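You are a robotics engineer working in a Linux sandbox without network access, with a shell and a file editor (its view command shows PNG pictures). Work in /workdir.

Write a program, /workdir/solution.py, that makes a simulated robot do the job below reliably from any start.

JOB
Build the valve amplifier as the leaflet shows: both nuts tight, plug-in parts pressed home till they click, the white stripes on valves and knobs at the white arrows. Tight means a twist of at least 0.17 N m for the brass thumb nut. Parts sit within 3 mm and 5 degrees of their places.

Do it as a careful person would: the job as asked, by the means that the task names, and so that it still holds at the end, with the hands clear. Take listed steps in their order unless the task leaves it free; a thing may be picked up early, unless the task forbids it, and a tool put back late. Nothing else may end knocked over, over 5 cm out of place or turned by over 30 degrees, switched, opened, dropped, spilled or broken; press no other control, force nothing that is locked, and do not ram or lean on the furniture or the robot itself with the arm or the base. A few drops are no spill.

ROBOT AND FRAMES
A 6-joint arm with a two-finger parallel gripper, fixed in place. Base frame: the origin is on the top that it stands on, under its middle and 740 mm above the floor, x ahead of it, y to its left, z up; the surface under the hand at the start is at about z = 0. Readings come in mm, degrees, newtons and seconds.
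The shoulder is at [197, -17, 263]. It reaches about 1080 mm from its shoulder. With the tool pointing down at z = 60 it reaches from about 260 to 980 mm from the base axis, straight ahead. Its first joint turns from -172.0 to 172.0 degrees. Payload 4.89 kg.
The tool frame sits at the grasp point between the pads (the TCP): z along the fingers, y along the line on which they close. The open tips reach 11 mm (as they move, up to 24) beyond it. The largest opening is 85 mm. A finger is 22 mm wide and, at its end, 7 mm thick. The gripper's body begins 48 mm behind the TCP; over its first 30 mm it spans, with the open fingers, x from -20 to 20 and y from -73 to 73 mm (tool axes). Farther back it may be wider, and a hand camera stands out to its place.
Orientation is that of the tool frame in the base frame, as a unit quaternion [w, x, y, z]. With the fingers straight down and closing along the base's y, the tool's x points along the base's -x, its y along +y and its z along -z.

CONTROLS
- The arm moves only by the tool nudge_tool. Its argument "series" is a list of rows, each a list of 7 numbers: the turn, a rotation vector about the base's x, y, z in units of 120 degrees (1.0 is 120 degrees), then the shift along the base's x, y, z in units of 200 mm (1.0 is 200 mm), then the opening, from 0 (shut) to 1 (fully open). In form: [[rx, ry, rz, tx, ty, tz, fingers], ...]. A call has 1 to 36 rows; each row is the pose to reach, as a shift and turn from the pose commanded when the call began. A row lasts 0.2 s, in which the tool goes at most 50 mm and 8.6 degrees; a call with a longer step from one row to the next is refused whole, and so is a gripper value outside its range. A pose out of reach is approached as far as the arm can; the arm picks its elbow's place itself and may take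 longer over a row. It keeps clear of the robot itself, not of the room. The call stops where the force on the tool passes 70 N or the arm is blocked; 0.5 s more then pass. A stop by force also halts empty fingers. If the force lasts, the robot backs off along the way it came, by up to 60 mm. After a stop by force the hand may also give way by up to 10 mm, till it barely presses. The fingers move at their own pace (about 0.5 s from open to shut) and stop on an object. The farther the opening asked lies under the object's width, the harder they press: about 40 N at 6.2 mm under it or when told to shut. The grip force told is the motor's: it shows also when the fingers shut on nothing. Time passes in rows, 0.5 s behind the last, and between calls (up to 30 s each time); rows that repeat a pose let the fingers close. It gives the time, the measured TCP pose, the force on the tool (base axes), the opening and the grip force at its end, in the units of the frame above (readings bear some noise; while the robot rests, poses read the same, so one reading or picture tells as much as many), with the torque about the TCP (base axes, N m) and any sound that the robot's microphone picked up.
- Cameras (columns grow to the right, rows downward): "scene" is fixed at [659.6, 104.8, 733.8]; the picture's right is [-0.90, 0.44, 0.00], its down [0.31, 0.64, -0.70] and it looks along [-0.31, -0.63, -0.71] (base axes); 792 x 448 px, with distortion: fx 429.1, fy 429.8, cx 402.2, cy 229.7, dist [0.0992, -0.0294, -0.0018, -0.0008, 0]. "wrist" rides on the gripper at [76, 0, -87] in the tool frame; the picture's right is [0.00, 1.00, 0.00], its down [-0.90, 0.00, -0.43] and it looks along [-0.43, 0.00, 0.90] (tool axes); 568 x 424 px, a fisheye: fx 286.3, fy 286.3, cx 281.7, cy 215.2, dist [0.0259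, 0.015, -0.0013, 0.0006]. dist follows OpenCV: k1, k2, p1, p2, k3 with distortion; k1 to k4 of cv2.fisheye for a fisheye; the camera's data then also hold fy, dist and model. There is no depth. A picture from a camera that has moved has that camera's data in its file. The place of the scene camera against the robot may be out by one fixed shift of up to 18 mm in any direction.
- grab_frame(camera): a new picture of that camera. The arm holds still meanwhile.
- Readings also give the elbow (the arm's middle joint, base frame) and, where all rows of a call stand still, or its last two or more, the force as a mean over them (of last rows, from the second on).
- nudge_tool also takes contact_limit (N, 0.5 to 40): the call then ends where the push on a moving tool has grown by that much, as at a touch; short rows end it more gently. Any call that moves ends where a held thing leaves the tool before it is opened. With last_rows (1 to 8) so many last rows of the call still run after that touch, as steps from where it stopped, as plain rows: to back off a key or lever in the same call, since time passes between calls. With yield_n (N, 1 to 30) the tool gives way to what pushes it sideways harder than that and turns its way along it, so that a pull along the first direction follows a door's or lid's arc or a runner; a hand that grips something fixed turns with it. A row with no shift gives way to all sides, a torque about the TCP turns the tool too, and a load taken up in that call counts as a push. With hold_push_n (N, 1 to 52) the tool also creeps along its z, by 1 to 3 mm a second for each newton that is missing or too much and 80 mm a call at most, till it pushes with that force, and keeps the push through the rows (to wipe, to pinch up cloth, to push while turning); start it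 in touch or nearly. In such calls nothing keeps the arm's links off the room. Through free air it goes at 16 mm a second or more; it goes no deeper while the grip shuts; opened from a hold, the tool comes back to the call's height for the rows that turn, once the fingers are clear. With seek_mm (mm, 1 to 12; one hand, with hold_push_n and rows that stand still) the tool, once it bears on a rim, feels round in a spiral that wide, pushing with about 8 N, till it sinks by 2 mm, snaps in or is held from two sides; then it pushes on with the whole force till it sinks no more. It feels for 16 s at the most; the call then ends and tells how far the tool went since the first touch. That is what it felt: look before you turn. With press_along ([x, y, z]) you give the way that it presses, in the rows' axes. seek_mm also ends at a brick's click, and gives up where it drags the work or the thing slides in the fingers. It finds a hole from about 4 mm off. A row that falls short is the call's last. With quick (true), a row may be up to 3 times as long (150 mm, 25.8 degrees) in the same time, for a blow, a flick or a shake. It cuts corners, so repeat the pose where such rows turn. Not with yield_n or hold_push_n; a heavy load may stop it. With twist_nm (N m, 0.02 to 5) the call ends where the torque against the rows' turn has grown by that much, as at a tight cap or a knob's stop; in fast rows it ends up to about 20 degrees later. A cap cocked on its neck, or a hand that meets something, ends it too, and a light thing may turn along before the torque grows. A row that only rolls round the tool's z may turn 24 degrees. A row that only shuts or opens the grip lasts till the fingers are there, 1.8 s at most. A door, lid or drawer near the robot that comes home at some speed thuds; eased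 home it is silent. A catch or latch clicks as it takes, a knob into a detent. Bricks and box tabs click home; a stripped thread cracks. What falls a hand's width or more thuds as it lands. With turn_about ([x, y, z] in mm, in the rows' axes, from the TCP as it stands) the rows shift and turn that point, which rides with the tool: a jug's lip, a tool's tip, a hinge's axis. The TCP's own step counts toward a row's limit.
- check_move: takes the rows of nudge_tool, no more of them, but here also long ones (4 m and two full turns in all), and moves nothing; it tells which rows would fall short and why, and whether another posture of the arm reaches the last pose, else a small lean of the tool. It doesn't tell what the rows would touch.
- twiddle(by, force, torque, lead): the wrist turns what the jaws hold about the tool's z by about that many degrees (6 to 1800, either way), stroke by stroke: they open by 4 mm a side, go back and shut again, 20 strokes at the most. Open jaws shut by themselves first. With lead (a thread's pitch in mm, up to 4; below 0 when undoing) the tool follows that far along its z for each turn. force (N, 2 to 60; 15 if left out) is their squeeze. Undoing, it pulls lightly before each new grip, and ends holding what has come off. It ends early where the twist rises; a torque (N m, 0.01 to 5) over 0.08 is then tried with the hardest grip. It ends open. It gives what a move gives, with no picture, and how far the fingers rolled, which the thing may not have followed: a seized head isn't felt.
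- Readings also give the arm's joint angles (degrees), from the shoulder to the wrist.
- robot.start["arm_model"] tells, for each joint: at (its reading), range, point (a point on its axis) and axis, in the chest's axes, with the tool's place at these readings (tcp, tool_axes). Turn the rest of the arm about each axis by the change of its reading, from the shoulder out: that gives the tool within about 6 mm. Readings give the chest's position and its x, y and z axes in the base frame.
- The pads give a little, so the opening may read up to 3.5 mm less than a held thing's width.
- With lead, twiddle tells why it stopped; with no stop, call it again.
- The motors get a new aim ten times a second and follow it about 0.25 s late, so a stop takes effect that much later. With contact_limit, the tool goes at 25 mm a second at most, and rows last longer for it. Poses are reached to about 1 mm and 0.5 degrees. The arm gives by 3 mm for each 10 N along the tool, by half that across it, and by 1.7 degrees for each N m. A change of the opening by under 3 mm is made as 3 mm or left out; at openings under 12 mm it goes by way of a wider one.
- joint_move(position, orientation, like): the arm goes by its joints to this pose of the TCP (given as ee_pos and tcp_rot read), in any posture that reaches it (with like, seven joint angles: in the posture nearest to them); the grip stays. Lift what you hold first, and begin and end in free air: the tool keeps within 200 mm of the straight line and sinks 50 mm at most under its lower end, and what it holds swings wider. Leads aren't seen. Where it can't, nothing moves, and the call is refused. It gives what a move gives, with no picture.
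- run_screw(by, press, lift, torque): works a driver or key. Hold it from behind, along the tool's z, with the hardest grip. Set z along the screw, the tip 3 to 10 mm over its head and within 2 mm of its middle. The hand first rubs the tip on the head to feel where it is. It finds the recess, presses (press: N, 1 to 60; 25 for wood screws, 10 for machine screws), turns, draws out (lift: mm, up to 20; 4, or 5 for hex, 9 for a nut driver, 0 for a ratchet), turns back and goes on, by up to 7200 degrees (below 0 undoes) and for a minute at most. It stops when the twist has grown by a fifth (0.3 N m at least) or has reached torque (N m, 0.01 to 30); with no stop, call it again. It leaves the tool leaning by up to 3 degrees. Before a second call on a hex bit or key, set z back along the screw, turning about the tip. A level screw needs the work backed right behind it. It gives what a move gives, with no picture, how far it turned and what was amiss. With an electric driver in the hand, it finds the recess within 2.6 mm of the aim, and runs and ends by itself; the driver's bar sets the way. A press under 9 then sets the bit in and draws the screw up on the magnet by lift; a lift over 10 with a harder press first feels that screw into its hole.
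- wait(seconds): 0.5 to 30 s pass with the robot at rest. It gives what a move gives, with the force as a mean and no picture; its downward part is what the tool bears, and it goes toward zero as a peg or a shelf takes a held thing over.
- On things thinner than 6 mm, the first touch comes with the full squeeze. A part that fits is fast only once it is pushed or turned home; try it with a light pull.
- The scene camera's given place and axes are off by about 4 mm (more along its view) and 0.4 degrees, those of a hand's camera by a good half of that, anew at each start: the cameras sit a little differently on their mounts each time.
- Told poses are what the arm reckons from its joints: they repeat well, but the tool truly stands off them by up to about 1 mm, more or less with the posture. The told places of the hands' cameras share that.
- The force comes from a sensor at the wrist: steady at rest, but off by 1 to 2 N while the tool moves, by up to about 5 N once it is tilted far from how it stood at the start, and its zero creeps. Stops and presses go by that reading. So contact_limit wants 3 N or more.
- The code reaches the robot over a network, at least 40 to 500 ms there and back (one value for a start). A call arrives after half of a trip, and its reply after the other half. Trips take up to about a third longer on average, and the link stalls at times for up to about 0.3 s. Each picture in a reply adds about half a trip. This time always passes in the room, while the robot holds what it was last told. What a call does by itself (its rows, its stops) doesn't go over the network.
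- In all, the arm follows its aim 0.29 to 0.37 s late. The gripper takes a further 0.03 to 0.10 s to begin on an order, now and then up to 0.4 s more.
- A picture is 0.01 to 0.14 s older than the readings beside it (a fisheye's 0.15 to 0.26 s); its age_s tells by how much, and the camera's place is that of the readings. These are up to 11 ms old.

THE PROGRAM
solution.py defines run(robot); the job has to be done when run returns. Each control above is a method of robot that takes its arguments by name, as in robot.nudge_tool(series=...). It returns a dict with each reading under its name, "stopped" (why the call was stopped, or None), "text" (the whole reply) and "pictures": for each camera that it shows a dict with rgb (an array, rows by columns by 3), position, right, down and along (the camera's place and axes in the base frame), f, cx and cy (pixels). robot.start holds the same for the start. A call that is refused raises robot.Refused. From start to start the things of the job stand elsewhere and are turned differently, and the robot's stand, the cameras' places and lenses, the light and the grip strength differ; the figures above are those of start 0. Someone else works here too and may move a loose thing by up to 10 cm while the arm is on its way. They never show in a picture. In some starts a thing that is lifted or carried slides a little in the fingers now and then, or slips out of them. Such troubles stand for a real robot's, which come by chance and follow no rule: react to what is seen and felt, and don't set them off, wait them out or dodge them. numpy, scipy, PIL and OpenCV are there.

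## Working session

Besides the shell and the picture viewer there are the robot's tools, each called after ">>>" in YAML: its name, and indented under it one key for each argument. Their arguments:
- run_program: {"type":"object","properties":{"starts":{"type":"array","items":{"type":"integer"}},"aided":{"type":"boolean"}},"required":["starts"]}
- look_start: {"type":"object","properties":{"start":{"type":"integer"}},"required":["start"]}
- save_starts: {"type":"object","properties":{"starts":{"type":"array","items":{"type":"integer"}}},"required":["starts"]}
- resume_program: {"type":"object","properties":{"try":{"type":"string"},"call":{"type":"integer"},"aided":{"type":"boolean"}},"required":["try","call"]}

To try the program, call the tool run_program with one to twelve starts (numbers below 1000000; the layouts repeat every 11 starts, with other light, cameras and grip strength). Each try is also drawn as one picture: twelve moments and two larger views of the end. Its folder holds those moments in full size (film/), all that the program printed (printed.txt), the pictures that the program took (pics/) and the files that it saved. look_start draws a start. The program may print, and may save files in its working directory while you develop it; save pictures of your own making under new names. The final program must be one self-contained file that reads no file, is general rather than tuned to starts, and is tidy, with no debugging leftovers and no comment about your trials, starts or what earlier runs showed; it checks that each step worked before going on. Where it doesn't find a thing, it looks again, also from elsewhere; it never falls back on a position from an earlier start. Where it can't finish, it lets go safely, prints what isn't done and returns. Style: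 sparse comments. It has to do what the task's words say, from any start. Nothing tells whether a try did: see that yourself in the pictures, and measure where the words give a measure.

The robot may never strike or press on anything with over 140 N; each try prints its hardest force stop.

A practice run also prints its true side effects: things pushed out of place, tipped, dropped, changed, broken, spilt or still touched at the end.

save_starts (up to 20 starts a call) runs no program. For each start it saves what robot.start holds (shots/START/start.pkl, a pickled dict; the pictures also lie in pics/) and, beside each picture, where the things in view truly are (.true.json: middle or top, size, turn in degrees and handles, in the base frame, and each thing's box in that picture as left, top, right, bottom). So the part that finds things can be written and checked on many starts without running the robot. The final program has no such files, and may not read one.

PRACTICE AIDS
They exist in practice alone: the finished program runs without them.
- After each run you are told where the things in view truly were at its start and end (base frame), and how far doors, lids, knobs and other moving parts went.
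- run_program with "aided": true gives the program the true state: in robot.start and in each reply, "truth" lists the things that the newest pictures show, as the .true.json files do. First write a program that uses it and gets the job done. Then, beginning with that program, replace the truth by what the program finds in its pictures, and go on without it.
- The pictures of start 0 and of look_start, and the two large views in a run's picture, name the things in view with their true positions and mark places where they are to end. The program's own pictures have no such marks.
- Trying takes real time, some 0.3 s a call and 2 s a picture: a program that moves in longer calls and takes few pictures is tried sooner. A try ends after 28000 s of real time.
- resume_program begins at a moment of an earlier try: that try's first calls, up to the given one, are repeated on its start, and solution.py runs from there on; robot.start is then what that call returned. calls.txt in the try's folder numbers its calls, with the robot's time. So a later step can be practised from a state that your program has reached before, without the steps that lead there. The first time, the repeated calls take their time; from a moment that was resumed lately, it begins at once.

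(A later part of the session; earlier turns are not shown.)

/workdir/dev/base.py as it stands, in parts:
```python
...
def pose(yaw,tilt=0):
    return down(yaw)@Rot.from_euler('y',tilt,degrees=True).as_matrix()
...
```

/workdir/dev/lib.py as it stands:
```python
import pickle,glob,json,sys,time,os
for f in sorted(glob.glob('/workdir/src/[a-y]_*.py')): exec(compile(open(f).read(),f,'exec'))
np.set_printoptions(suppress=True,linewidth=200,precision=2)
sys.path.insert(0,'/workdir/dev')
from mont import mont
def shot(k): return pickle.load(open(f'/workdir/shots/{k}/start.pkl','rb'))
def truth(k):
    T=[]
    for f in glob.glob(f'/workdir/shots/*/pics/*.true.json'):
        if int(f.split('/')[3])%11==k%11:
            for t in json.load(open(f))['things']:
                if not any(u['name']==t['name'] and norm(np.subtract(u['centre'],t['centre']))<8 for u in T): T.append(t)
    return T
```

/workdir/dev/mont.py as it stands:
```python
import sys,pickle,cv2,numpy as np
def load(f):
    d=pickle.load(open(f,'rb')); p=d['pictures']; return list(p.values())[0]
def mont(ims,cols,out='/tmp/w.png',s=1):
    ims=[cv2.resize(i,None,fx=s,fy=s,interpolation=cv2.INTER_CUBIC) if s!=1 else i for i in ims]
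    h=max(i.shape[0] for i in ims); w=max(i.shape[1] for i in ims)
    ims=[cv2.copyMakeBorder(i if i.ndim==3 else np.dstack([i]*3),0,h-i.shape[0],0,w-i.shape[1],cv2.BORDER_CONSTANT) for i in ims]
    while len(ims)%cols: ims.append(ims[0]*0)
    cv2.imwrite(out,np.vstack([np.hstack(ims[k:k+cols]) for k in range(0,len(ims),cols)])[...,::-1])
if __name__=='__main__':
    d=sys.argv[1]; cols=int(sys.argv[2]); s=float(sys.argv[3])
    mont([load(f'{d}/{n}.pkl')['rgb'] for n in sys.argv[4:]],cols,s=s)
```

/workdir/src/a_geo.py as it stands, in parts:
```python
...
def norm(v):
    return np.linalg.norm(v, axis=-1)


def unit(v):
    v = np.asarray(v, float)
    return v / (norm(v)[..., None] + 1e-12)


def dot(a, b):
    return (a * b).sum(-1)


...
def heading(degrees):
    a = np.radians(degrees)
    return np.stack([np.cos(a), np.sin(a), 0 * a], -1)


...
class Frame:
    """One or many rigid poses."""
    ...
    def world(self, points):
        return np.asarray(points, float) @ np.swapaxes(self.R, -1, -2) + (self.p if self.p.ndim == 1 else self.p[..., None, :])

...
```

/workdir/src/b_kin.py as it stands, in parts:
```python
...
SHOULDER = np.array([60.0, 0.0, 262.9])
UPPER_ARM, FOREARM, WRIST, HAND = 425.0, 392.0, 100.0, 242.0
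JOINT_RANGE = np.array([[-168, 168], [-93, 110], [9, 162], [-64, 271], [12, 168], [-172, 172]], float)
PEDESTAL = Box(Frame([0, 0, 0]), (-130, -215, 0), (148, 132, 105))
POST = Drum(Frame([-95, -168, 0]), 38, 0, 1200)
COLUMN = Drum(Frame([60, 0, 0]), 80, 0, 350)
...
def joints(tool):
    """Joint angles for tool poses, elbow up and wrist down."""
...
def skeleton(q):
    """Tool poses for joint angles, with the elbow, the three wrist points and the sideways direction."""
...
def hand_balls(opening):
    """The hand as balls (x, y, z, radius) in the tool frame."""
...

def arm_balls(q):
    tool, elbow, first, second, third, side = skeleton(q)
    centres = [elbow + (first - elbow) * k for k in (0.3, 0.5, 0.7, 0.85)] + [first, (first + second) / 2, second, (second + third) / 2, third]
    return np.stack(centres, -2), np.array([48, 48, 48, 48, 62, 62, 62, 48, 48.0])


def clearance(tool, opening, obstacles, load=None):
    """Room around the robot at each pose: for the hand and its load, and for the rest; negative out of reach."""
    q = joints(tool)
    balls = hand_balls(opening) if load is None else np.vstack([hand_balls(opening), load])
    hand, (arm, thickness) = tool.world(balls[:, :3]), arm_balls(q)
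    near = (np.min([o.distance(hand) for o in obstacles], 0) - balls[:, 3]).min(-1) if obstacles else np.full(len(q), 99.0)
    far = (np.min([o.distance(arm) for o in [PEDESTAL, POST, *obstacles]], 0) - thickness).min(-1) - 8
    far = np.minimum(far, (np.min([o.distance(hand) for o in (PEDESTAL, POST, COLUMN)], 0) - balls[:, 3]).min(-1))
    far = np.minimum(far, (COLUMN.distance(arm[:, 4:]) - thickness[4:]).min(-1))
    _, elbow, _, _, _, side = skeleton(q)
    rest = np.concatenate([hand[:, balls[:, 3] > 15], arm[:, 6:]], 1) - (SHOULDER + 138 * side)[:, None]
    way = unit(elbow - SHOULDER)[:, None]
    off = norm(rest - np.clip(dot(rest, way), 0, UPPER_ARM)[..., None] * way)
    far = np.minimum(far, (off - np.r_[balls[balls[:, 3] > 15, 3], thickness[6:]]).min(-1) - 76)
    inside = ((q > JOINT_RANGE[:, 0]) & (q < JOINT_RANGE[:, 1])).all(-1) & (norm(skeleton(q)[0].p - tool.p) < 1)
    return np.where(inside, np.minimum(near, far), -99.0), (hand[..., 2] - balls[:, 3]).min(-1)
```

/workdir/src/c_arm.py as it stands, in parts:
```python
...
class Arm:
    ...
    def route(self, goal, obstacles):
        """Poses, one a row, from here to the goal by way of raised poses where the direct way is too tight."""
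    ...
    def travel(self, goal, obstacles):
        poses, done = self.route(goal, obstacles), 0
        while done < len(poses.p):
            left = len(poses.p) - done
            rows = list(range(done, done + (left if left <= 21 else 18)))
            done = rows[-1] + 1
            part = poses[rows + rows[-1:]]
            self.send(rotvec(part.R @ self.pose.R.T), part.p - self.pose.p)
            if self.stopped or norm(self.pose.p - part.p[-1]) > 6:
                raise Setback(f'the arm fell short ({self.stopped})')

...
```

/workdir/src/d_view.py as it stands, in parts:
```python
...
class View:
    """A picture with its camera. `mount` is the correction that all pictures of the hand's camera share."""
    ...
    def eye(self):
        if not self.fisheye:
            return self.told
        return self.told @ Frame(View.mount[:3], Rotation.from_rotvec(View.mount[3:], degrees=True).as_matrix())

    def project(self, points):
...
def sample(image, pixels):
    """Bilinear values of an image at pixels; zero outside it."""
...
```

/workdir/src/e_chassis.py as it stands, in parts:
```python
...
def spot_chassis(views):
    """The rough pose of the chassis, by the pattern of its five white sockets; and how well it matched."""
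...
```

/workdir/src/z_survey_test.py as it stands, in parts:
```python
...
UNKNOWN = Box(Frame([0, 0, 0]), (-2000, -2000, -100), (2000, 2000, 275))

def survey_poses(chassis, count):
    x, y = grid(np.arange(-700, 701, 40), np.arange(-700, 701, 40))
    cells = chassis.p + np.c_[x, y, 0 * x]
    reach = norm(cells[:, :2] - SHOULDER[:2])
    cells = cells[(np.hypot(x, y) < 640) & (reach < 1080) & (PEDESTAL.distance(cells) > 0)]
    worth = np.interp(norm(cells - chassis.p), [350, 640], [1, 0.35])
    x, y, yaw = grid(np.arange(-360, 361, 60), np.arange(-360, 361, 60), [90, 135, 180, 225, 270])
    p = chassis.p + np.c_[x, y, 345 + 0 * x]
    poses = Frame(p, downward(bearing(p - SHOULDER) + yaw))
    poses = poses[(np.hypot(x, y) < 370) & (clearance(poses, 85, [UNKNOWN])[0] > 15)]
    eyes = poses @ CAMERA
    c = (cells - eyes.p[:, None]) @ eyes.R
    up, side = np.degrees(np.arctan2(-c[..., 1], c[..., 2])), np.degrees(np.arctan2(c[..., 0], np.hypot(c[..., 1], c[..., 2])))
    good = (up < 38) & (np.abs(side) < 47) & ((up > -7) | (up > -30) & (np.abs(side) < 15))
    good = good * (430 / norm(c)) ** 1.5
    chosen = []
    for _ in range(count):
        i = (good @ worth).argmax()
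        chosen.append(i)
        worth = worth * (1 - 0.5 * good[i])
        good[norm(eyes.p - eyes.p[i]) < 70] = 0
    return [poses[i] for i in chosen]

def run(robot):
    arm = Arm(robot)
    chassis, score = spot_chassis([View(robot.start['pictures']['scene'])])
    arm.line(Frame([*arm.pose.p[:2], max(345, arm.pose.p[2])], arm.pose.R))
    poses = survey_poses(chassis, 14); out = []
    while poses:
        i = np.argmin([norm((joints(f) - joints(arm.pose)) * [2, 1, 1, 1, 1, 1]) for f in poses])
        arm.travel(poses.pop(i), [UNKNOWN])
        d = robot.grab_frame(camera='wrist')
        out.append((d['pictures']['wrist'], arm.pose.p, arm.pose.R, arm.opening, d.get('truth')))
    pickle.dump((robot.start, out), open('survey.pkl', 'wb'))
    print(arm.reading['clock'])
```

```bash
cd /workdir/runs; for k in 2 3 6 7; do echo == $k; tail -n 2 010_start$k/calls.txt | cut -c1-700; done; ls 010_start7 010_start7/film; python3 - <<'E'
import json,glob
for k in (2,3,6,7):
    f=sorted(glob.glob(f'010_start{k}/pics/*wrist.json'))
    print(k,[[round(x) for x in json.load(open(g))['position']] for g in f])
E
```

```text
== 2
3 3.4 s grab_frame
4 4.5 s nudge_tool
== 3
25 29.4 s grab_frame
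26 31.4 s nudge_tool
== 6
21 28.4 s grab_frame
22 30.3 s nudge_tool
== 7
17 27.4 s grab_frame
18 32.6 s nudge_tool
010_start7:
calls.txt
film
film.png
pics
printed.txt
solution.py

010_start7/film:
00_0s.png
01_7s.png
02_7s.png
03_13s.png
04_13s.png
05_19s.png
06_19s.png
07_27s.png
08_27s.png
09_33s.png
10_33s.png
11_33s.png
2 [[133, 480, 410], [113, 393, 433]]
3 [[16, -488, 462], [167, -401, 433], [205, -304, 434], [110, -497, 434], [112, -619, 433], [167, -673, 433], [329, -662, 434], [522, -551, 433], [583, -388, 434], [526, -277, 433], [402, -430, 433], [356, -536, 433], [225, -49, 434]]
6 [[231, -471, 415], [276, -585, 434], [448, -433, 434], [507, -494, 433], [100, -448, 434], [135, -181, 434], [228, -115, 433], [363, -418, 434], [152, -552, 433], [98, -679, 433], [42, -742, 433]]
7 [[435, 223, 390], [238, 246, 433], [445, 423, 433], [377, 475, 433], [588, 257, 434], [680, 59, 433], [696, -110, 433], [586, -166, 434], [358, 4, 433]]
```

View /workdir/runs/010_start7/film.png

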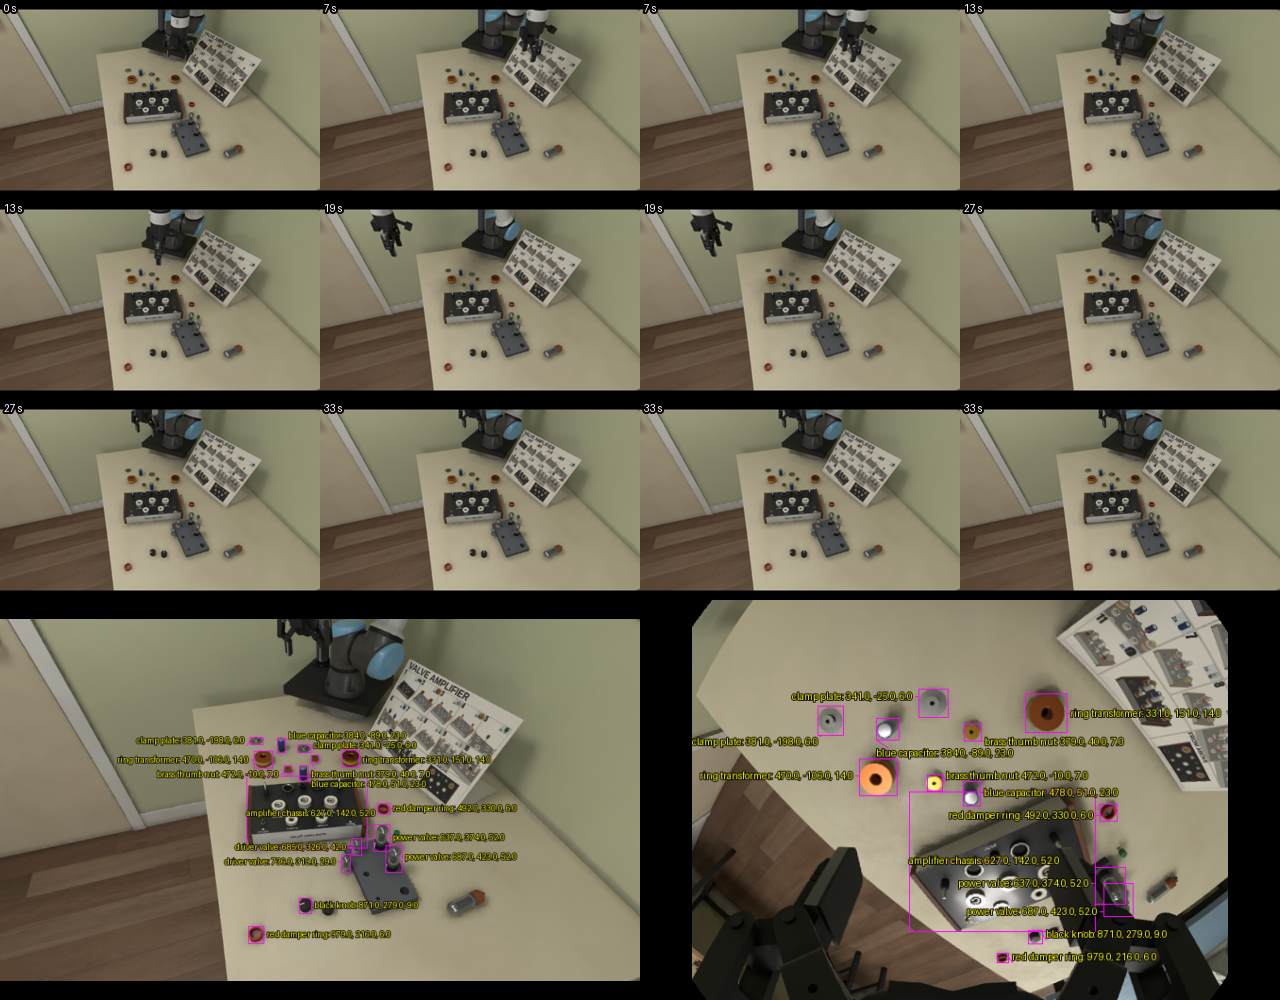

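```bash
cd /workdir; cat > /tmp/t.py <<'E'
exec(open('/workdir/dev/lib.py').read())
ims=[]
for k,(cx,cy) in ((7,(500,200)),(18,(500,200)),(2,(500,200)),(13,(500,200)),(3,(200,-500)),(8,(200,-500))):
    v=View(shot(k)['pictures']['scene']); t=np.arange(-1000,1000,4.)
    P=np.stack([*np.meshgrid(cx+t,cy-t),0*t[None]+0*t[:,None]],-1); im=sample(v.image,v.project(P)).astype(np.uint8).copy()
    c=(int((60-cx+1000)/4),int((cy+1000)/4))
    for r in (200,300,400): cv2.circle(im,c,r//4,(255,0,0),1)
    ims.append(im)
mont(ims,3)
E
python3 /tmp/t.py; cat runs/010_start7/pics/017_wrist.json | tr -d ' \n' | cut -c1-300; python3 -c "
import pickle;print(pickle.load(open('/workdir/shots/7/start.pkl','rb'))['text'][:900])"
```

```text
clock: 0.0
ee_pos: [510.3, 223.2, 301.9]
tcp_rot: [0.0, 0.0, 1.0, 0.002]
contact_force: [0.0, 0.0, 0.0]
ft_torque: [0.0, 0.0, 0.0]
opening: 85.3
gripper_force: 0.0
joint angles: [10.7, 2.7, 0.0, 108.8, 111.5, 89.8, 10.7]
elbow: [77.9, 11.0, 688.0]
chest position: [-0.7, 0.5, 263.0]
chest axes: [[1.0, -0.0002, 0.0], [0.0002, 1.0, 0.0], [0.0, 0.0, 1.0]]cat: runs/010_start7/pics/017_wrist.json: No such file or directory
```

View /tmp/w.png

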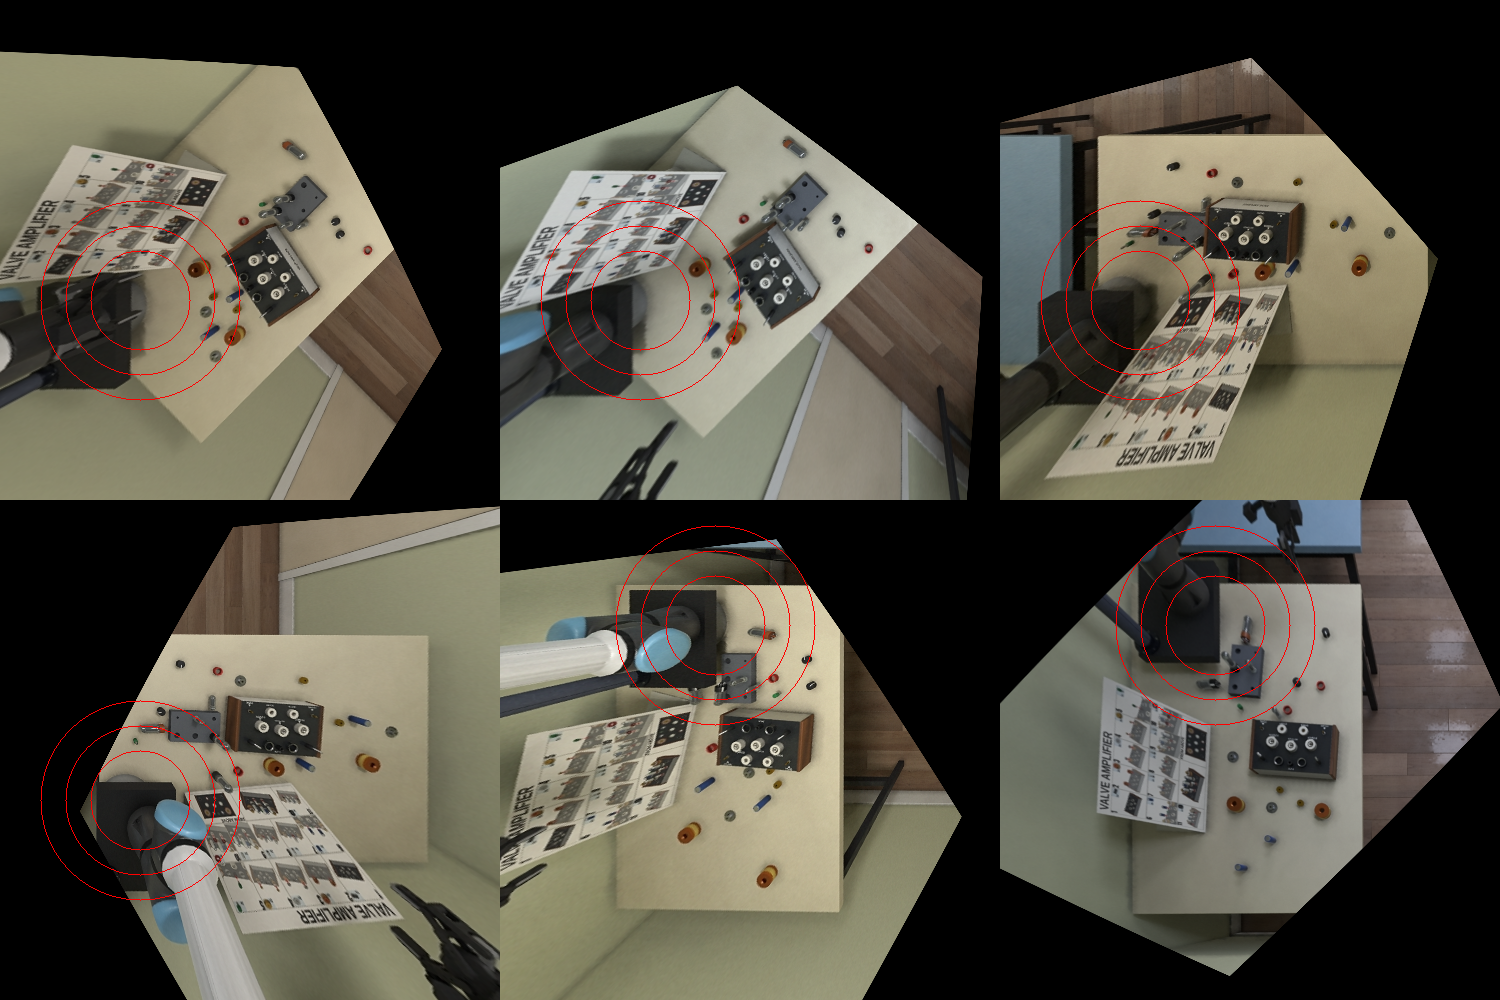

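```bash
cd /workdir; cat > /tmp/t.py <<'E'
exec(open('/workdir/dev/lib.py').read()); exec(open('/workdir/src/z_survey_test.py').read())
for k,n in ((2,1),(3,12),(6,10),(7,8)):
    s=shot(k); F,sc=spot_chassis([View(s['pictures']['scene'])]); P=survey_poses(F,14)
    class R: start=s
    a=Arm(R); a.pose=Frame([*a.pose.p[:2],max(345,a.pose.p[2])],a.pose.R)
    for j in range(n+1):
        i=np.argmin([norm((joints(f) - joints(a.pose)) * [2, 1, 1, 1, 1, 1]) for f in P]); g=P.pop(i)
        if j==n:
            r=a.route(g,[UNKNOWN]); print(k,a.pose.p,joints(a.pose),'->',g.p,joints(g),len(r.p),clearance(r,85,[UNKNOWN])[0].round())
        a.pose=g
E
python3 /tmp/t.py
```

```text
2 [185.  367.5 345. ] [ 51.02 -16.2  118.58 102.38  90.    69.81] -> [185.  307.5 345. ] [ 44.07 -25.63 124.3   98.67  90.    21.19] 6 [60. 60. 61. 60. 60. 59.]
3 [297.19 -71.64 345.  ] [-49.55 -41.84 130.75  88.91  90.   -32.74] -> [ 117.19 -131.64  345.  ] [-135.53  -69.69  132.92   63.23   90.    -69.01] 7 [63. 67. 68. 68. 67. 64. 59.]
6 [ -17. -790.  345.] [-105.29   43.14   44.82   87.96   90.     35.28] -> [ -77. -670.  345.] [-112.86   25.53   73.19   98.72   90.     33.7 ] 4 [62. 63. 50. 22.]
7 [433.47   4.67 345.  ] [-20.31 -18.57 120.17 101.59  90.   -21.02] -> [253.47  64.67 345.  ] [-22.58 -51.69 132.79  81.1   90.   -41.06] 5 [68. 73. 73. 69. 59.]
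```

```bash
cd /workdir; python3 - <<'E'
s=open('src/b_kin.py').read()
a=s.index("def arm_balls(q):")
s=s[:a]+'''def clearance(tool, opening, obstacles, load=None):
    """Room left at each pose, negative where something touches or it is out of reach; and the hand's lowest point."""
    q = joints(tool)
    reached, elbow, first, second, third, side = skeleton(q)
    balls = hand_balls(opening) if load is None else np.vstack([hand_balls(opening), load])
    hand, size = tool.world(balls[:, :3]), balls[:, 3]
    wrist = np.stack([first, (first + second) / 2, second, (second + third) / 2, third], 1)
    links = np.stack([elbow + 138 * side] + [elbow + (first - elbow) * k for k in np.arange(0, 0.9, 0.14)], 1)
    arm, girth = np.concatenate([wrist, links], 1), np.array([70, 70, 70, 56, 56, 64, 64] + [54] * 6)

    def gap(things, centres, radii):
        return (np.min([thing.distance(centres) for thing in things], 0) - radii).min(-1)

    bulky = np.concatenate([hand[:, size > 15], wrist[:, 2:]], 1) - (SHOULDER + 138 * side)[:, None]
    way = unit(elbow - SHOULDER)[:, None]
    off = norm(bulky - np.clip(dot(bulky, way), 0, UPPER_ARM)[..., None] * way) - np.r_[size[size > 15], girth[2:5]]
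    room = np.min([gap([PEDESTAL, POST, COLUMN, *obstacles], hand, size), gap([PEDESTAL, POST, *obstacles], arm, girth),
                   gap([COLUMN], wrist, girth[:5]), off.min(-1) - 70], 0)
    inside = ((q > JOINT_RANGE[:, 0]) & (q < JOINT_RANGE[:, 1])).all(-1) & (norm(reached.p - tool.p) < 1)
    return np.where(inside, room, -99.0), (hand[..., 2] - size).min(-1)


'''
s=s.replace("[-93, 110]","[-10, 110]")
open('src/b_kin.py','w').write(s)
s=open('src/a_geo.py').read()
s+='''class Walls:
    """Whatever lies outside the convex hull of some circles (x, y, radius) that are known to be in the room."""

    def __init__(self, circles):
        circles = np.array(circles, float)
        self.normals = heading(np.arange(0, 360, 20.0))
        self.limits = (circles[:, :2] @ self.normals[:, :2].T + circles[:, 2:]).max(0)

    def distance(self, points):
        return (self.limits - points @ self.normals.T).min(-1)


'''
open('src/a_geo.py','w').write(s)
s=open('src/z_survey_test.py').read()
s=s.replace("def survey_poses(chassis, count):","def survey_poses(chassis, count, obstacles):").replace("85, [UNKNOWN])[0] > 15","85, obstacles)[0] > 15")
s=s.replace("    poses = survey_poses(chassis, 14); out = []","    obstacles = [UNKNOWN, Walls([(60, 0, 260), (*chassis.p[:2], 500)])]\n    poses = survey_poses(chassis, 14, obstacles); out = []").replace("poses.pop(i), [UNKNOWN]","poses.pop(i), obstacles")
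open('src/z_survey_test.py','w').write(s)
s=open('src/c_arm.py').read()
s=s.replace("({self.stopped})')","({self.reading[\"text\"]})')")
open('src/c_arm.py','w').write(s)
E
cat src/[a-e]_*.py src/z_survey_test.py > solution.py
cat > /tmp/t.py <<'E'
exec(open('/workdir/dev/lib.py').read()); exec(open('/workdir/src/z_survey_test.py').read())
for k in (2,3,6,7):
    s=shot(k); F,sc=spot_chassis([View(s['pictures']['scene'])]); O=[UNKNOWN, Walls([(60, 0, 260), (*F.p[:2], 500)])]; P=survey_poses(F,14,O)
    class R: start=s
    a=Arm(R); a.pose=Frame([*a.pose.p[:2],max(345,a.pose.p[2])],a.pose.R); o=[]
    while P:
        i=np.argmin([norm((joints(f) - joints(a.pose)) * [2, 1, 1, 1, 1, 1]) for f in P]); g=P.pop(i)
        r=a.route(g,O); o.append((*g.p[:2].astype(int).tolist(),len(r.p),int(clearance(r,85,O)[0].min())))
        a.pose=g
    print(k,o)
E
python3 /tmp/t.py
```

```text
2 [(365, 307, 6, 48), (605, 307, 6, 59), (725, 67, 7, 59), (605, 7, 7, 47), (485, -52, 4, 37), (605, 187, 7, 50), (845, 307, 12, 59), (785, 427, 4, 59), (545, 487, 8, 59), (425, 607, 5, 59), (425, 367, 6, 59), (365, 487, 8, 59), (245, 487, 3, 59), (605, 7, 16, 47)]
3 [(237, -431, 4, 42), (417, -491, 8, 59), (477, -311, 5, 59), (417, -251, 6, 43), (537, -191, 4, 51), (417, -371, 15, 59), (177, -551, 8, 59), (57, -551, 3, 20), (57, -671, 4, 17), (117, -731, 3, 21), (117, -611, 6, 32), (477, -131, 16, 44), (597, -611, 13, 54), (477, -731, 5, 59)]
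6 [(403, -490, 5, 59), (403, -310, 5, 57), (523, -430, 5, 59), (583, -550, 4, 59), (163, -490, 11, 55), (103, -430, 13, 28), (103, -610, 5, 30), (43, -730, 5, 18), (-17, -790, 3, 21), (103, -670, 6, 22), (163, -430, 6, 40), (343, -490, 8, 59), (523, -370, 6, 53), (163, -850, 16, 59)]
7 [(553, 4, 6, 59), (673, -55, 7, 59), (673, -175, 3, 55), (493, -175, 7, 43), (613, 64, 7, 59), (613, 184, 3, 59), (493, 364, 6, 59), (433, 424, 3, 50), (493, 424, 17, 54), (613, 484, 4, 59), (373, 304, 8, 43), (613, -115, 13, 49), (913, 4, 11, 59), (853, 304, 8, 59)]
```

>>> run_program:
  starts: [2,3,6,7]
  aided: true

```text
start 2: the program ran to its end; ended at 38 s after 29 calls; force stops 0; side effects: none; picture: runs/011_start2/film.png
truly, at the start (base frame, mm): amplifier chassis middle [548.0, 317.0, 52.0], turned 176.0 degrees; ring transformer middle [938.0, 165.0, 14.0], turned 171.0 degrees; clamp plate middle [453.0, 478.0, 6.0], turned -9.0 degrees; ring transformer middle [572.0, 149.0, 14.0], turned -79.0 degrees; clamp plate middle [1051.0, 278.0, 6.0], turned -148.0 degrees; red damper ring middle [441.0, 125.0, 6.0], turned 144.0 degrees; red damper ring middle [359.0, 517.0, 6.0], turned -161.0 degrees; brass thumb nut middle [693.0, 483.0, 7.0], turned 163.0 degrees; brass thumb nut middle [834.0, 318.0, 7.0], turned 155.0 degrees; power valve middle [334.0, 268.0, 52.0], turned 178.0 degrees; driver valve middle [337.0, 395.0, 10.0], turned 179.0 degrees; blue capacitor middle [891.0, 332.0, 23.0], turned 84.0 degrees; black knob middle [137.0, 360.0, 9.0], turned -81.0 degrees; power valve middle [347.0, 116.0, 46.0], turned 78.0 degrees; driver valve middle [266.0, 338.0, 42.0], turned 178.0 degrees; blue capacitor middle [684.0, 163.0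, 23.0], turned 113.0 degrees
truly, at the end (base frame, mm): amplifier chassis middle [548.0, 317.0, 52.0], turned 176.0 degrees; ring transformer middle [938.0, 165.0, 14.0], turned 171.0 degrees; clamp plate middle [453.0, 478.0, 6.0], turned -9.0 degrees; ring transformer middle [572.0, 149.0, 14.0], turned -79.0 degrees; clamp plate middle [1051.0, 278.0, 6.0], turned -148.0 degrees; red damper ring middle [441.0, 125.0, 6.0], turned 144.0 degrees; red damper ring middle [359.0, 517.0, 6.0], turned -161.0 degrees; brass thumb nut middle [693.0, 483.0, 7.0], turned 163.0 degrees; brass thumb nut middle [834.0, 318.0, 7.0], turned 155.0 degrees; power valve middle [334.0, 268.0, 52.0], turned 178.0 degrees; driver valve middle [337.0, 395.0, 10.0], turned 179.0 degrees; blue capacitor middle [891.0, 332.0, 23.0], turned 84.0 degrees; black knob middle [137.0, 360.0, 9.0], turned -81.0 degrees; power valve middle [347.0, 116.0, 46.0], turned 78.0 degrees; driver valve middle [266.0, 338.0, 42.0], turned 178.0 degrees; blue capacitor middle [684.0, 163.0, 23.0], turned 113.0 degrees
38.2

start 3: the program ran to its end; ended at 36 s after 29 calls; force stops 0; side effects: none; picture: runs/011_start3/film.png
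truly, at the start (base frame, mm): amplifier chassis middle [302.0, -440.0, 52.0], turned -4.0 degrees; ring transformer middle [286.0, -991.0, 14.0], turned -159.0 degrees; clamp plate middle [200.0, -595.0, 6.0], turned -110.0 degrees; ring transformer middle [-22.0, -824.0, 14.0], turned -17.0 degrees; clamp plate middle [123.0, -768.0, 6.0], turned 157.0 degrees; red damper ring middle [57.0, -495.0, 6.0], turned 116.0 degrees; red damper ring middle [302.0, -217.0, 6.0], turned -170.0 degrees; brass thumb nut middle [293.0, -579.0, 7.0], turned 68.0 degrees; brass thumb nut middle [322.0, -635.0, 7.0], turned -67.0 degrees; power valve middle [1.0, -274.0, 15.0], turned -174.0 degrees; driver valve middle [243.0, -249.0, 29.0], turned -173.0 degrees; blue capacitor middle [276.0, -695.0, 23.0], turned 167.0 degrees; black knob middle [455.0, -244.0, 9.0], turned 133.0 degrees; power valve middle [126.0, -266.0, 35.0], turned 175.0 degrees; driver valve middle [205.0, -215.0, 42.0], turned 90.0 degrees; blue capacitor middle [51.0, -626.0, 23.0], turned -128.0 degrees
truly, at the end (base frame, mm): amplifier chassis middle [302.0, -440.0, 52.0], turned -4.0 degrees; ring transformer middle [286.0, -991.0, 14.0], turned -159.0 degrees; clamp plate middle [200.0, -595.0, 6.0], turned -110.0 degrees; ring transformer middle [-22.0, -824.0, 14.0], turned -17.0 degrees; clamp plate middle [123.0, -768.0, 6.0], turned 157.0 degrees; red damper ring middle [57.0, -495.0, 6.0], turned 116.0 degrees; red damper ring middle [302.0, -217.0, 6.0], turned -170.0 degrees; brass thumb nut middle [293.0, -579.0, 7.0], turned 68.0 degrees; brass thumb nut middle [322.0, -635.0, 7.0], turned -67.0 degrees; power valve middle [1.0, -274.0, 15.0], turned -174.0 degrees; driver valve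 middle [243.0, -249.0, 29.0], turned -173.0 degrees; blue capacitor middle [276.0, -695.0, 23.0], turned 167.0 degrees; black knob middle [455.0, -244.0, 9.0], turned 133.0 degrees; power valve middle [126.0, -266.0, 35.0], turned 175.0 degrees; driver valve middle [205.0, -215.0, 42.0], turned 90.0 degrees; blue capacitor middle [51.0, -626.0, 23.0], turned -128.0 degrees
35.8

start 6: the program ran to its end; ended at 43 s after 29 calls; force stops 0; side effects: none; picture: runs/011_start6/film.png
truly, at the start (base frame, mm): amplifier chassis middle [244.0, -558.0, 52.0], turned 91.0 degrees; ring transformer middle [219.0, -786.0, 14.0], turned 160.0 degrees; clamp plate middle [98.0, -947.0, 6.0], turned -151.0 degrees; ring transformer middle [124.0, -771.0, 14.0], turned 138.0 degrees; clamp plate middle [458.0, -892.0, 6.0], turned 69.0 degrees; red damper ring middle [320.0, -118.0, 6.0], turned 139.0 degrees; red damper ring middle [200.0, -130.0, 6.0], turned 91.0 degrees; brass thumb nut middle [500.0, -712.0, 7.0], turned 38.0 degrees; brass thumb nut middle [318.0, -861.0, 7.0], turned 39.0 degrees; power valve middle [146.0, -342.0, 52.0], turned 85.0 degrees; driver valve middle [279.0, -324.0, 10.0], turned 92.0 degrees; blue capacitor middle [383.0, -606.0, 23.0], turned 24.0 degrees; black knob middle [360.0, -308.0, 9.0], turned 118.0 degrees; power valve middle [152.0, -272.0, 52.0], turned 85.0 degrees; driver valve middle [220.0, -277.0, 42.0], turned 85.0 degrees; blue capacitor middle [206.0, -925.0, 23.0], turned -153.0 degrees
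truly, at the end (base frame, mm): amplifier chassis middle [244.0, -558.0, 52.0], turned 91.0 degrees; ring transformer middle [219.0, -786.0, 14.0], turned 160.0 degrees; clamp plate middle [98.0, -947.0, 6.0], turned -151.0 degrees; ring transformer middle [124.0, -771.0, 14.0], turned 138.0 degrees; clamp plate middle [458.0, -892.0, 6.0], turned 69.0 degrees; red damper ring middle [320.0, -118.0, 6.0], turned 139.0 degrees; red damper ring middle [200.0, -130.0, 6.0], turned 91.0 degrees; brass thumb nut middle [500.0, -712.0, 7.0], turned 38.0 degrees; brass thumb nut middle [318.0, -861.0, 7.0], turned 39.0 degrees; power valve middle [146.0, -342.0, 52.0], turned 85.0 degrees; driver valve middle [279.0, -324.0, 10.0], turned 92.0 degrees; blue capacitor middle [383.0, -606.0, 23.0], turned 24.0 degrees; black knob middle [360.0, -308.0, 9.0], turned 118.0 degrees; power valve middle [152.0, -272.0, 52.0], turned 85.0 degrees; driver valve middle [220.0, -277.0, 42.0], turned 85.0 degrees; blue capacitor middle [206.0, -925.0, 23.0], turned -153.0 degrees
42.8

start 7: the program ran to its end; ended at 48 s after 29 calls; force stops 0; side effects: none; picture: runs/011_start7/film.png
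truly, at the start (base frame, mm): amplifier chassis middle [627.0, 142.0, 52.0], turned 124.0 degrees; ring transformer middle [331.0, 151.0, 14.0], turned -92.0 degrees; clamp plate middle [341.0, -25.0, 6.0], turned -138.0 degrees; ring transformer middle [470.0, -106.0, 14.0], turned -99.0 degrees; clamp plate middle [381.0, -198.0, 6.0], turned -131.0 degrees; red damper ring middle [492.0, 330.0, 6.0], turned -169.0 degrees; red damper ring middle [979.0, 216.0, 6.0], turned 19.0 degrees; brass thumb nut middle [472.0, -10.0, 7.0], turned -21.0 degrees; brass thumb nut middle [379.0, 40.0, 7.0], turned -83.0 degrees; power valve middle [637.0, 374.0, 52.0], turned 45.0 degrees; driver valve middle [685.0, 326.0, 42.0], turned 45.0 degrees; blue capacitor middle [384.0, -89.0, 23.0], turned 48.0 degrees; black knob middle [871.0, 279.0, 9.0], turned 45.0 degrees; power valve middle [687.0, 423.0, 52.0], turned 45.0 degrees; driver valve middle [736.0, 319.0, 29.0], turned 35.0 degrees; blue capacitor middle [478.0, 51.0, 23.0], turned -143.0 degrees
truly, at the end (base frame, mm): amplifier chassis middle [627.0, 142.0, 52.0], turned 124.0 degrees; ring transformer middle [331.0, 151.0, 14.0], turned -92.0 degrees; ring transformer middle [470.0, -106.0, 14.0], turned -99.0 degrees; clamp plate middle [381.0, -198.0, 6.0], turned -131.0 degrees; red damper ring middle [492.0, 330.0, 6.0], turned -169.0 degrees; red damper ring middle [979.0, 216.0, 6.0], turned 19.0 degrees; brass thumb nut middle [472.0, -10.0, 7.0], turned -21.0 degrees; power valve middle [637.0, 374.0, 52.0], turned 45.0 degrees; driver valve middle [685.0, 326.0, 42.0], turned 45.0 degrees; blue capacitor middle [384.0, -89.0, 23.0], turned 48.0 degrees; black knob middle [871.0, 279.0,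 9.0], turned 45.0 degrees; power valve middle [687.0, 423.0, 52.0], turned 45.0 degrees; driver valve middle [736.0, 319.0, 29.0], turned 35.0 degrees; black knob middle [854.0, 329.0, 9.0], turned -65.0 degrees; rectifier valve middle [695.0, 606.0, 16.0], turned 52.0 degrees; fuse carrier middle [578.0, 399.0, 14.0], turned 153.0 degrees
47.4
```

```bash
cd /workdir; cat >> dev/lib.py <<'E'
def survey(k):
    f=sorted(glob.glob(f'/workdir/runs/01[01]_start{k}/survey.pkl'))[-1]; st,out=pickle.load(open(f,'rb'))
    T=[]
    for tr in [st['truth']]+[o[4] for o in out]:
        for t in tr:
            if not any(u['name']==t['name'] and norm(np.subtract(u['centre'],t['centre']))<8 for u in T): T.append(t)
    return st,[View(o[0],Frame(o[1],o[2]),o[3]) for o in out],T
def oldview(run,n):
    d=pickle.load(open(f'/workdir/runs/{run}/{n}.pkl','rb'))
    return View(d['pictures']['wrist'],Frame(*d['ee']) if 'ee' in d else None,d.get('opening',85))
def crop(v,P,mm,size=260,gamma=0.7):
    P=np.array(P,float); w=unit(P-v.eye.p); a=unit(np.cross(v.eye.R[:,1],w)); b=np.cross(w,a); t=np.linspace(-mm,mm,size)
    m=v.project(P+t[None,:,None]*a+t[:,None,None]*b).astype(np.float32)
    im=(255*(cv2.remap(v.rgb,m,None,cv2.INTER_CUBIC)/255)**gamma).astype(np.uint8)
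    def to(Q):
        d=unit(np.asarray(Q)-v.eye.p); q=v.eye.p+d*(dot(P-v.eye.p,w)/(d@w))[...,None]-P
        return (np.stack([q@a,q@b],-1)/mm+1)*(size-1)/2
    return im,to
E
cat > /tmp/t.py <<'E'
exec(open('/workdir/dev/lib.py').read())
for k in range(11):
    st,V,T=survey(k); print(k,len(T),[(t['name'][:4],*[int(x) for x in t['centre']],int(t['yaw']),t['tilt']) for t in T if t['name'][:4] in ('rect','fuse') or 'valve' in t['name'] and t['tilt']])
st,V,T=survey(0); ims=[]
for n,nm in (('tr0','ring t'),('cap0','blue'),('nut0','brass'),('pl0','clamp'),('fuse0','fuse'),('ring0','red'),('knob0','black'),('pw','power'),('pwb','power'),('pwc','power'),('drv','driver'),('rect','rect'),('rectb','rect')):
    v=oldview('004_start0',n); t=min([t for t in T if t['name'].startswith(nm)],key=lambda t:norm(v.project(np.array(t['centre']))-[282,180]))
    ims.append(crop(v,t['centre'],max(t['size'])*0.6+4,300)[0])
mont(ims,5)
E
python3 /tmp/t.py
```

```text
0 16 []
1 16 []
2 16 [('driv', 337, 395, 10, 179, 90)]
3 16 [('powe', 1, -274, 15, -174, 91), ('powe', 126, -266, 35, 175, 92)]
4 16 []
5 16 []
6 16 [('driv', 279, -324, 10, 92, 90)]
7 16 []
8 16 [('powe', 71, -258, 15, 95, 92)]
9 16 [('driv', 393, -250, 10, -93, 90)]
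10 16 [('powe', 217, -396, 37, 42, 44)]Traceback (most recent call last):
  File "/tmp/t.py", line 6, in <module>
    v=oldview('004_start0',n); t=min([t for t in T if t['name'].startswith(nm)],key=lambda t:norm(v.project(np.array(t['centre']))-[282,180]))
                                 ~~~^^^^^^^^^^^^^^^^^^^^^^^^^^^^^^^^^^^^^^^^^^^^^^^^^^^^^^^^^^^^^^^^^^^^^^^^^^^^^^^^^^^^^^^^^^^^^^^^^^^^^^^^^^
ValueError: min() iterable argument is empty
```

View /tmp/w.png

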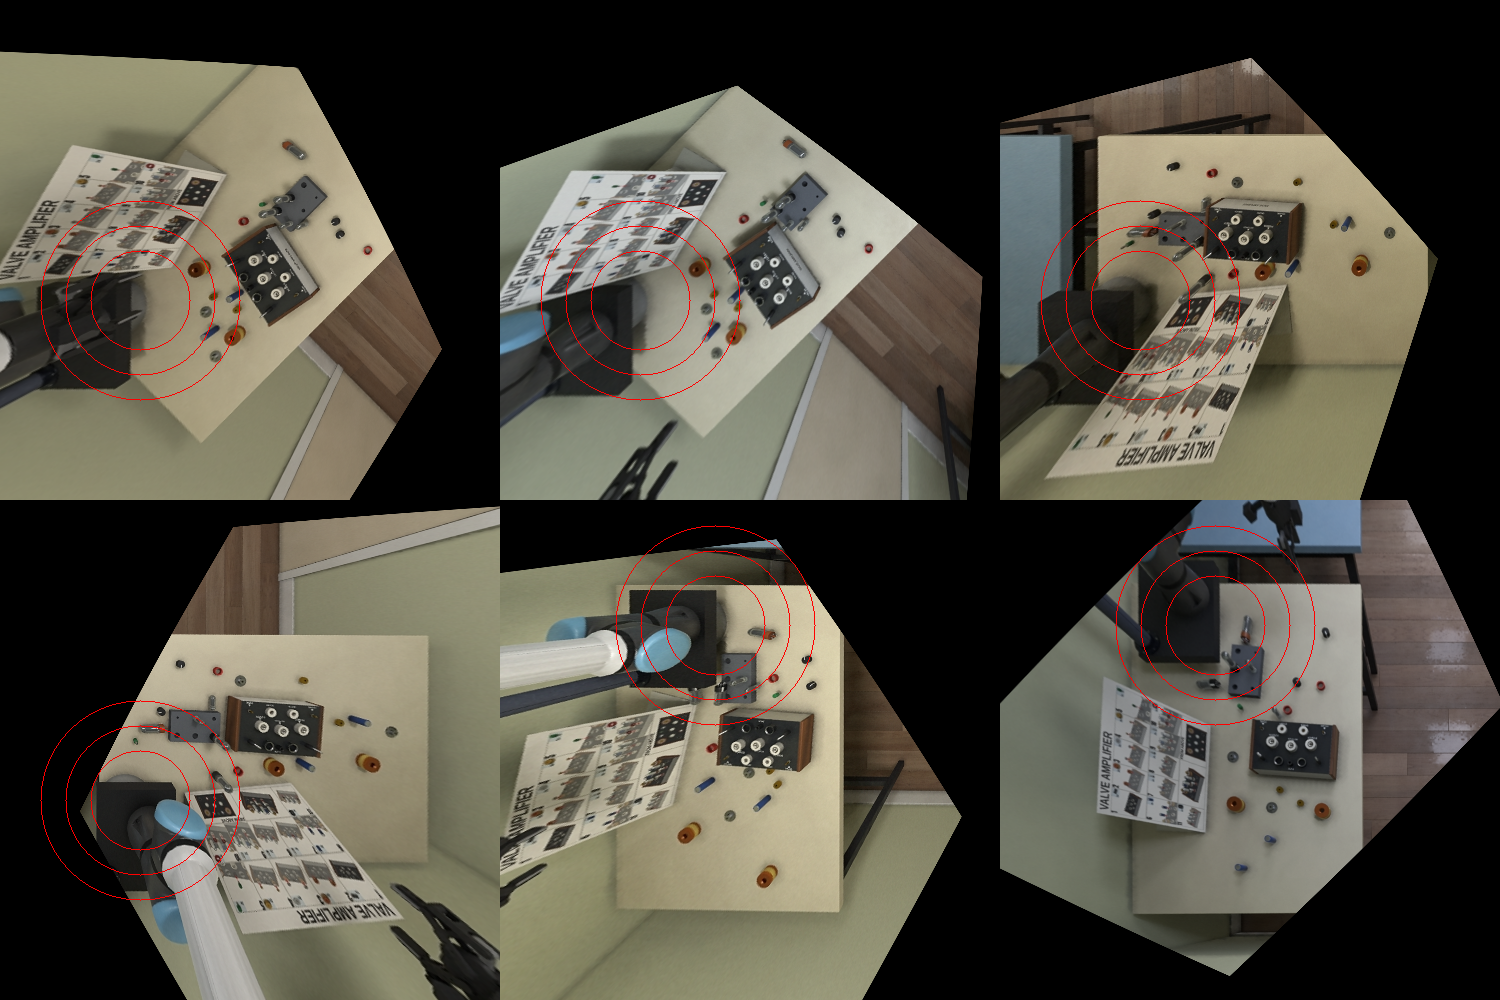

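```bash
cd /workdir; cat > /tmp/t.py <<'E'
exec(open('/workdir/dev/lib.py').read())
st,V,T=survey(0); ims=[]; View.mount=np.r_[1.58,1.85,1.42,0,0,0]
T+=[dict(name='fuse',centre=[51,-439,14],size=[28]),dict(name='rect',centre=[187,-195,58],size=[104])]
for n,nm in (('tr0','ring t'),('cap0','blue'),('nut0','brass'),('pl0','clamp'),('fuse0','fuse'),('ring0','red'),('knob0','black'),('pw','power'),('pwb','power'),('pwc','power'),('drv','driver'),('rect','rect'),('rectb','rect')):
    v=oldview('004_start0',n); t=min([t for t in T if t['name'].startswith(nm)],key=lambda t:norm(v.project(np.array(t['centre']))-[282,180]))
    ims.append(crop(v,t['centre'],max(t['size'])*0.6+4,300)[0])
mont(ims,5)
E
python3 /tmp/t.py
```

```text
(no output)
```

View /tmp/w.png

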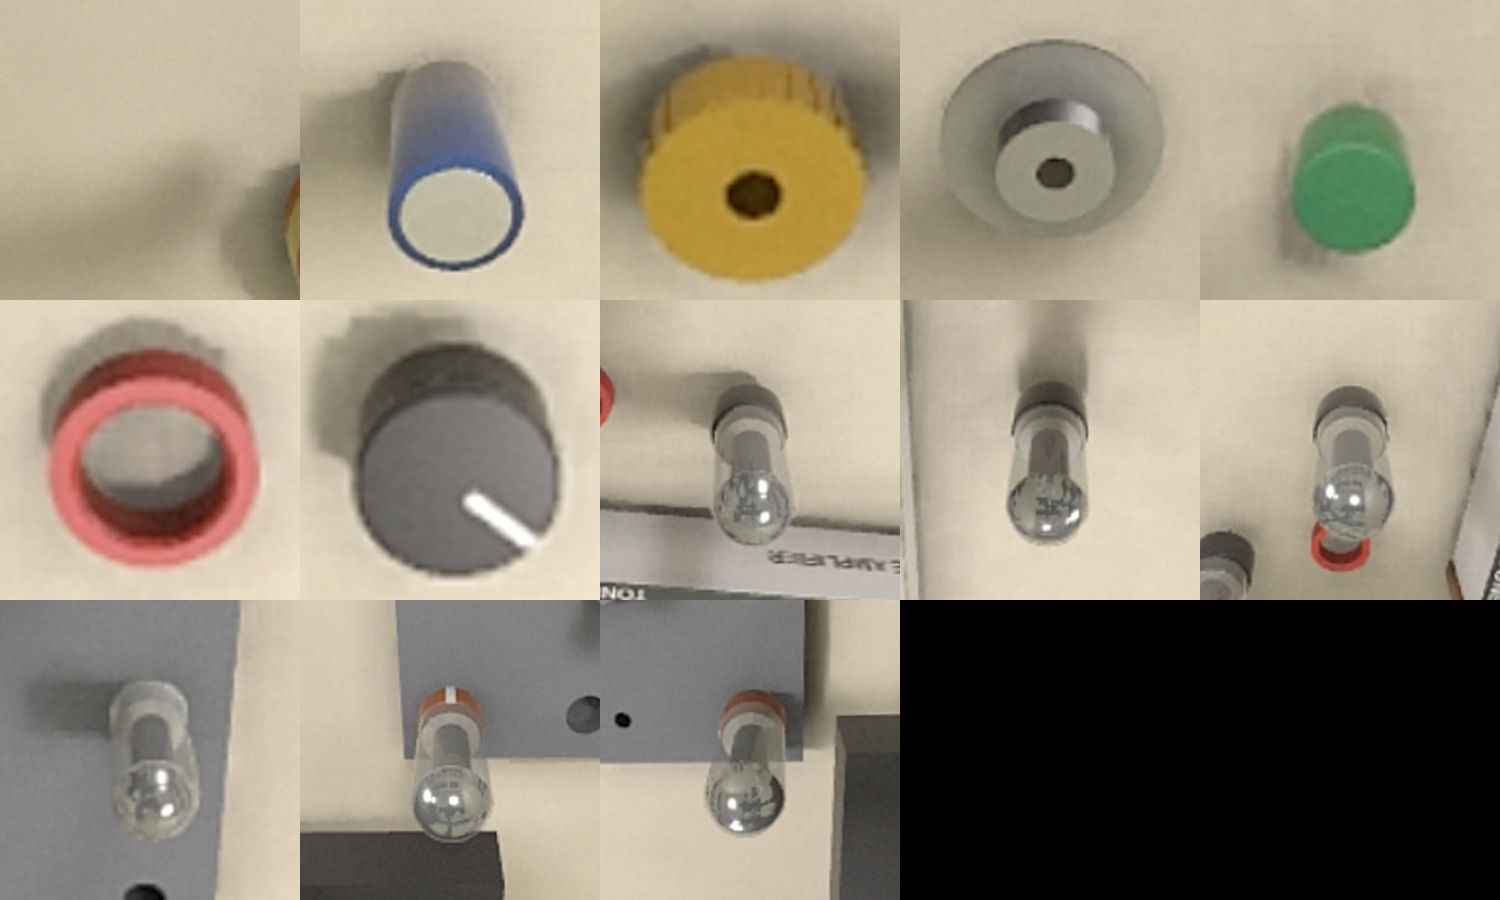

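```bash
cd /workdir; cat > /tmp/t.py <<'E'
exec(open('/workdir/dev/lib.py').read())
ims=[]
for k,c in ((3,(130,-250,30)),(10,(230,-330,30)),(2,(260,290,30)),(6,(220,-280,30))):
    st,V,T=survey(k); c=np.array(c,float)
    V=[v for v in V if sample(v.free,v.project(c))>0.9]; V.sort(key=lambda v:norm(v.eye.p-c)); print(k,[int(norm(v.eye.p-c)) for v in V])
    ims+=[crop(v,c,170,330,0.8)[0] for v in (V+V)[:5]]
mont(ims,5)
E
python3 /tmp/t.py
```

```text
3 [432, 499, 518, 540, 544, 578]
10 [405, 415, 430, 457, 468, 477, 552]
2 [405, 436, 442, 464, 509, 515, 641]
6 [418, 419, 425, 449, 452, 492, 535, 559]
```

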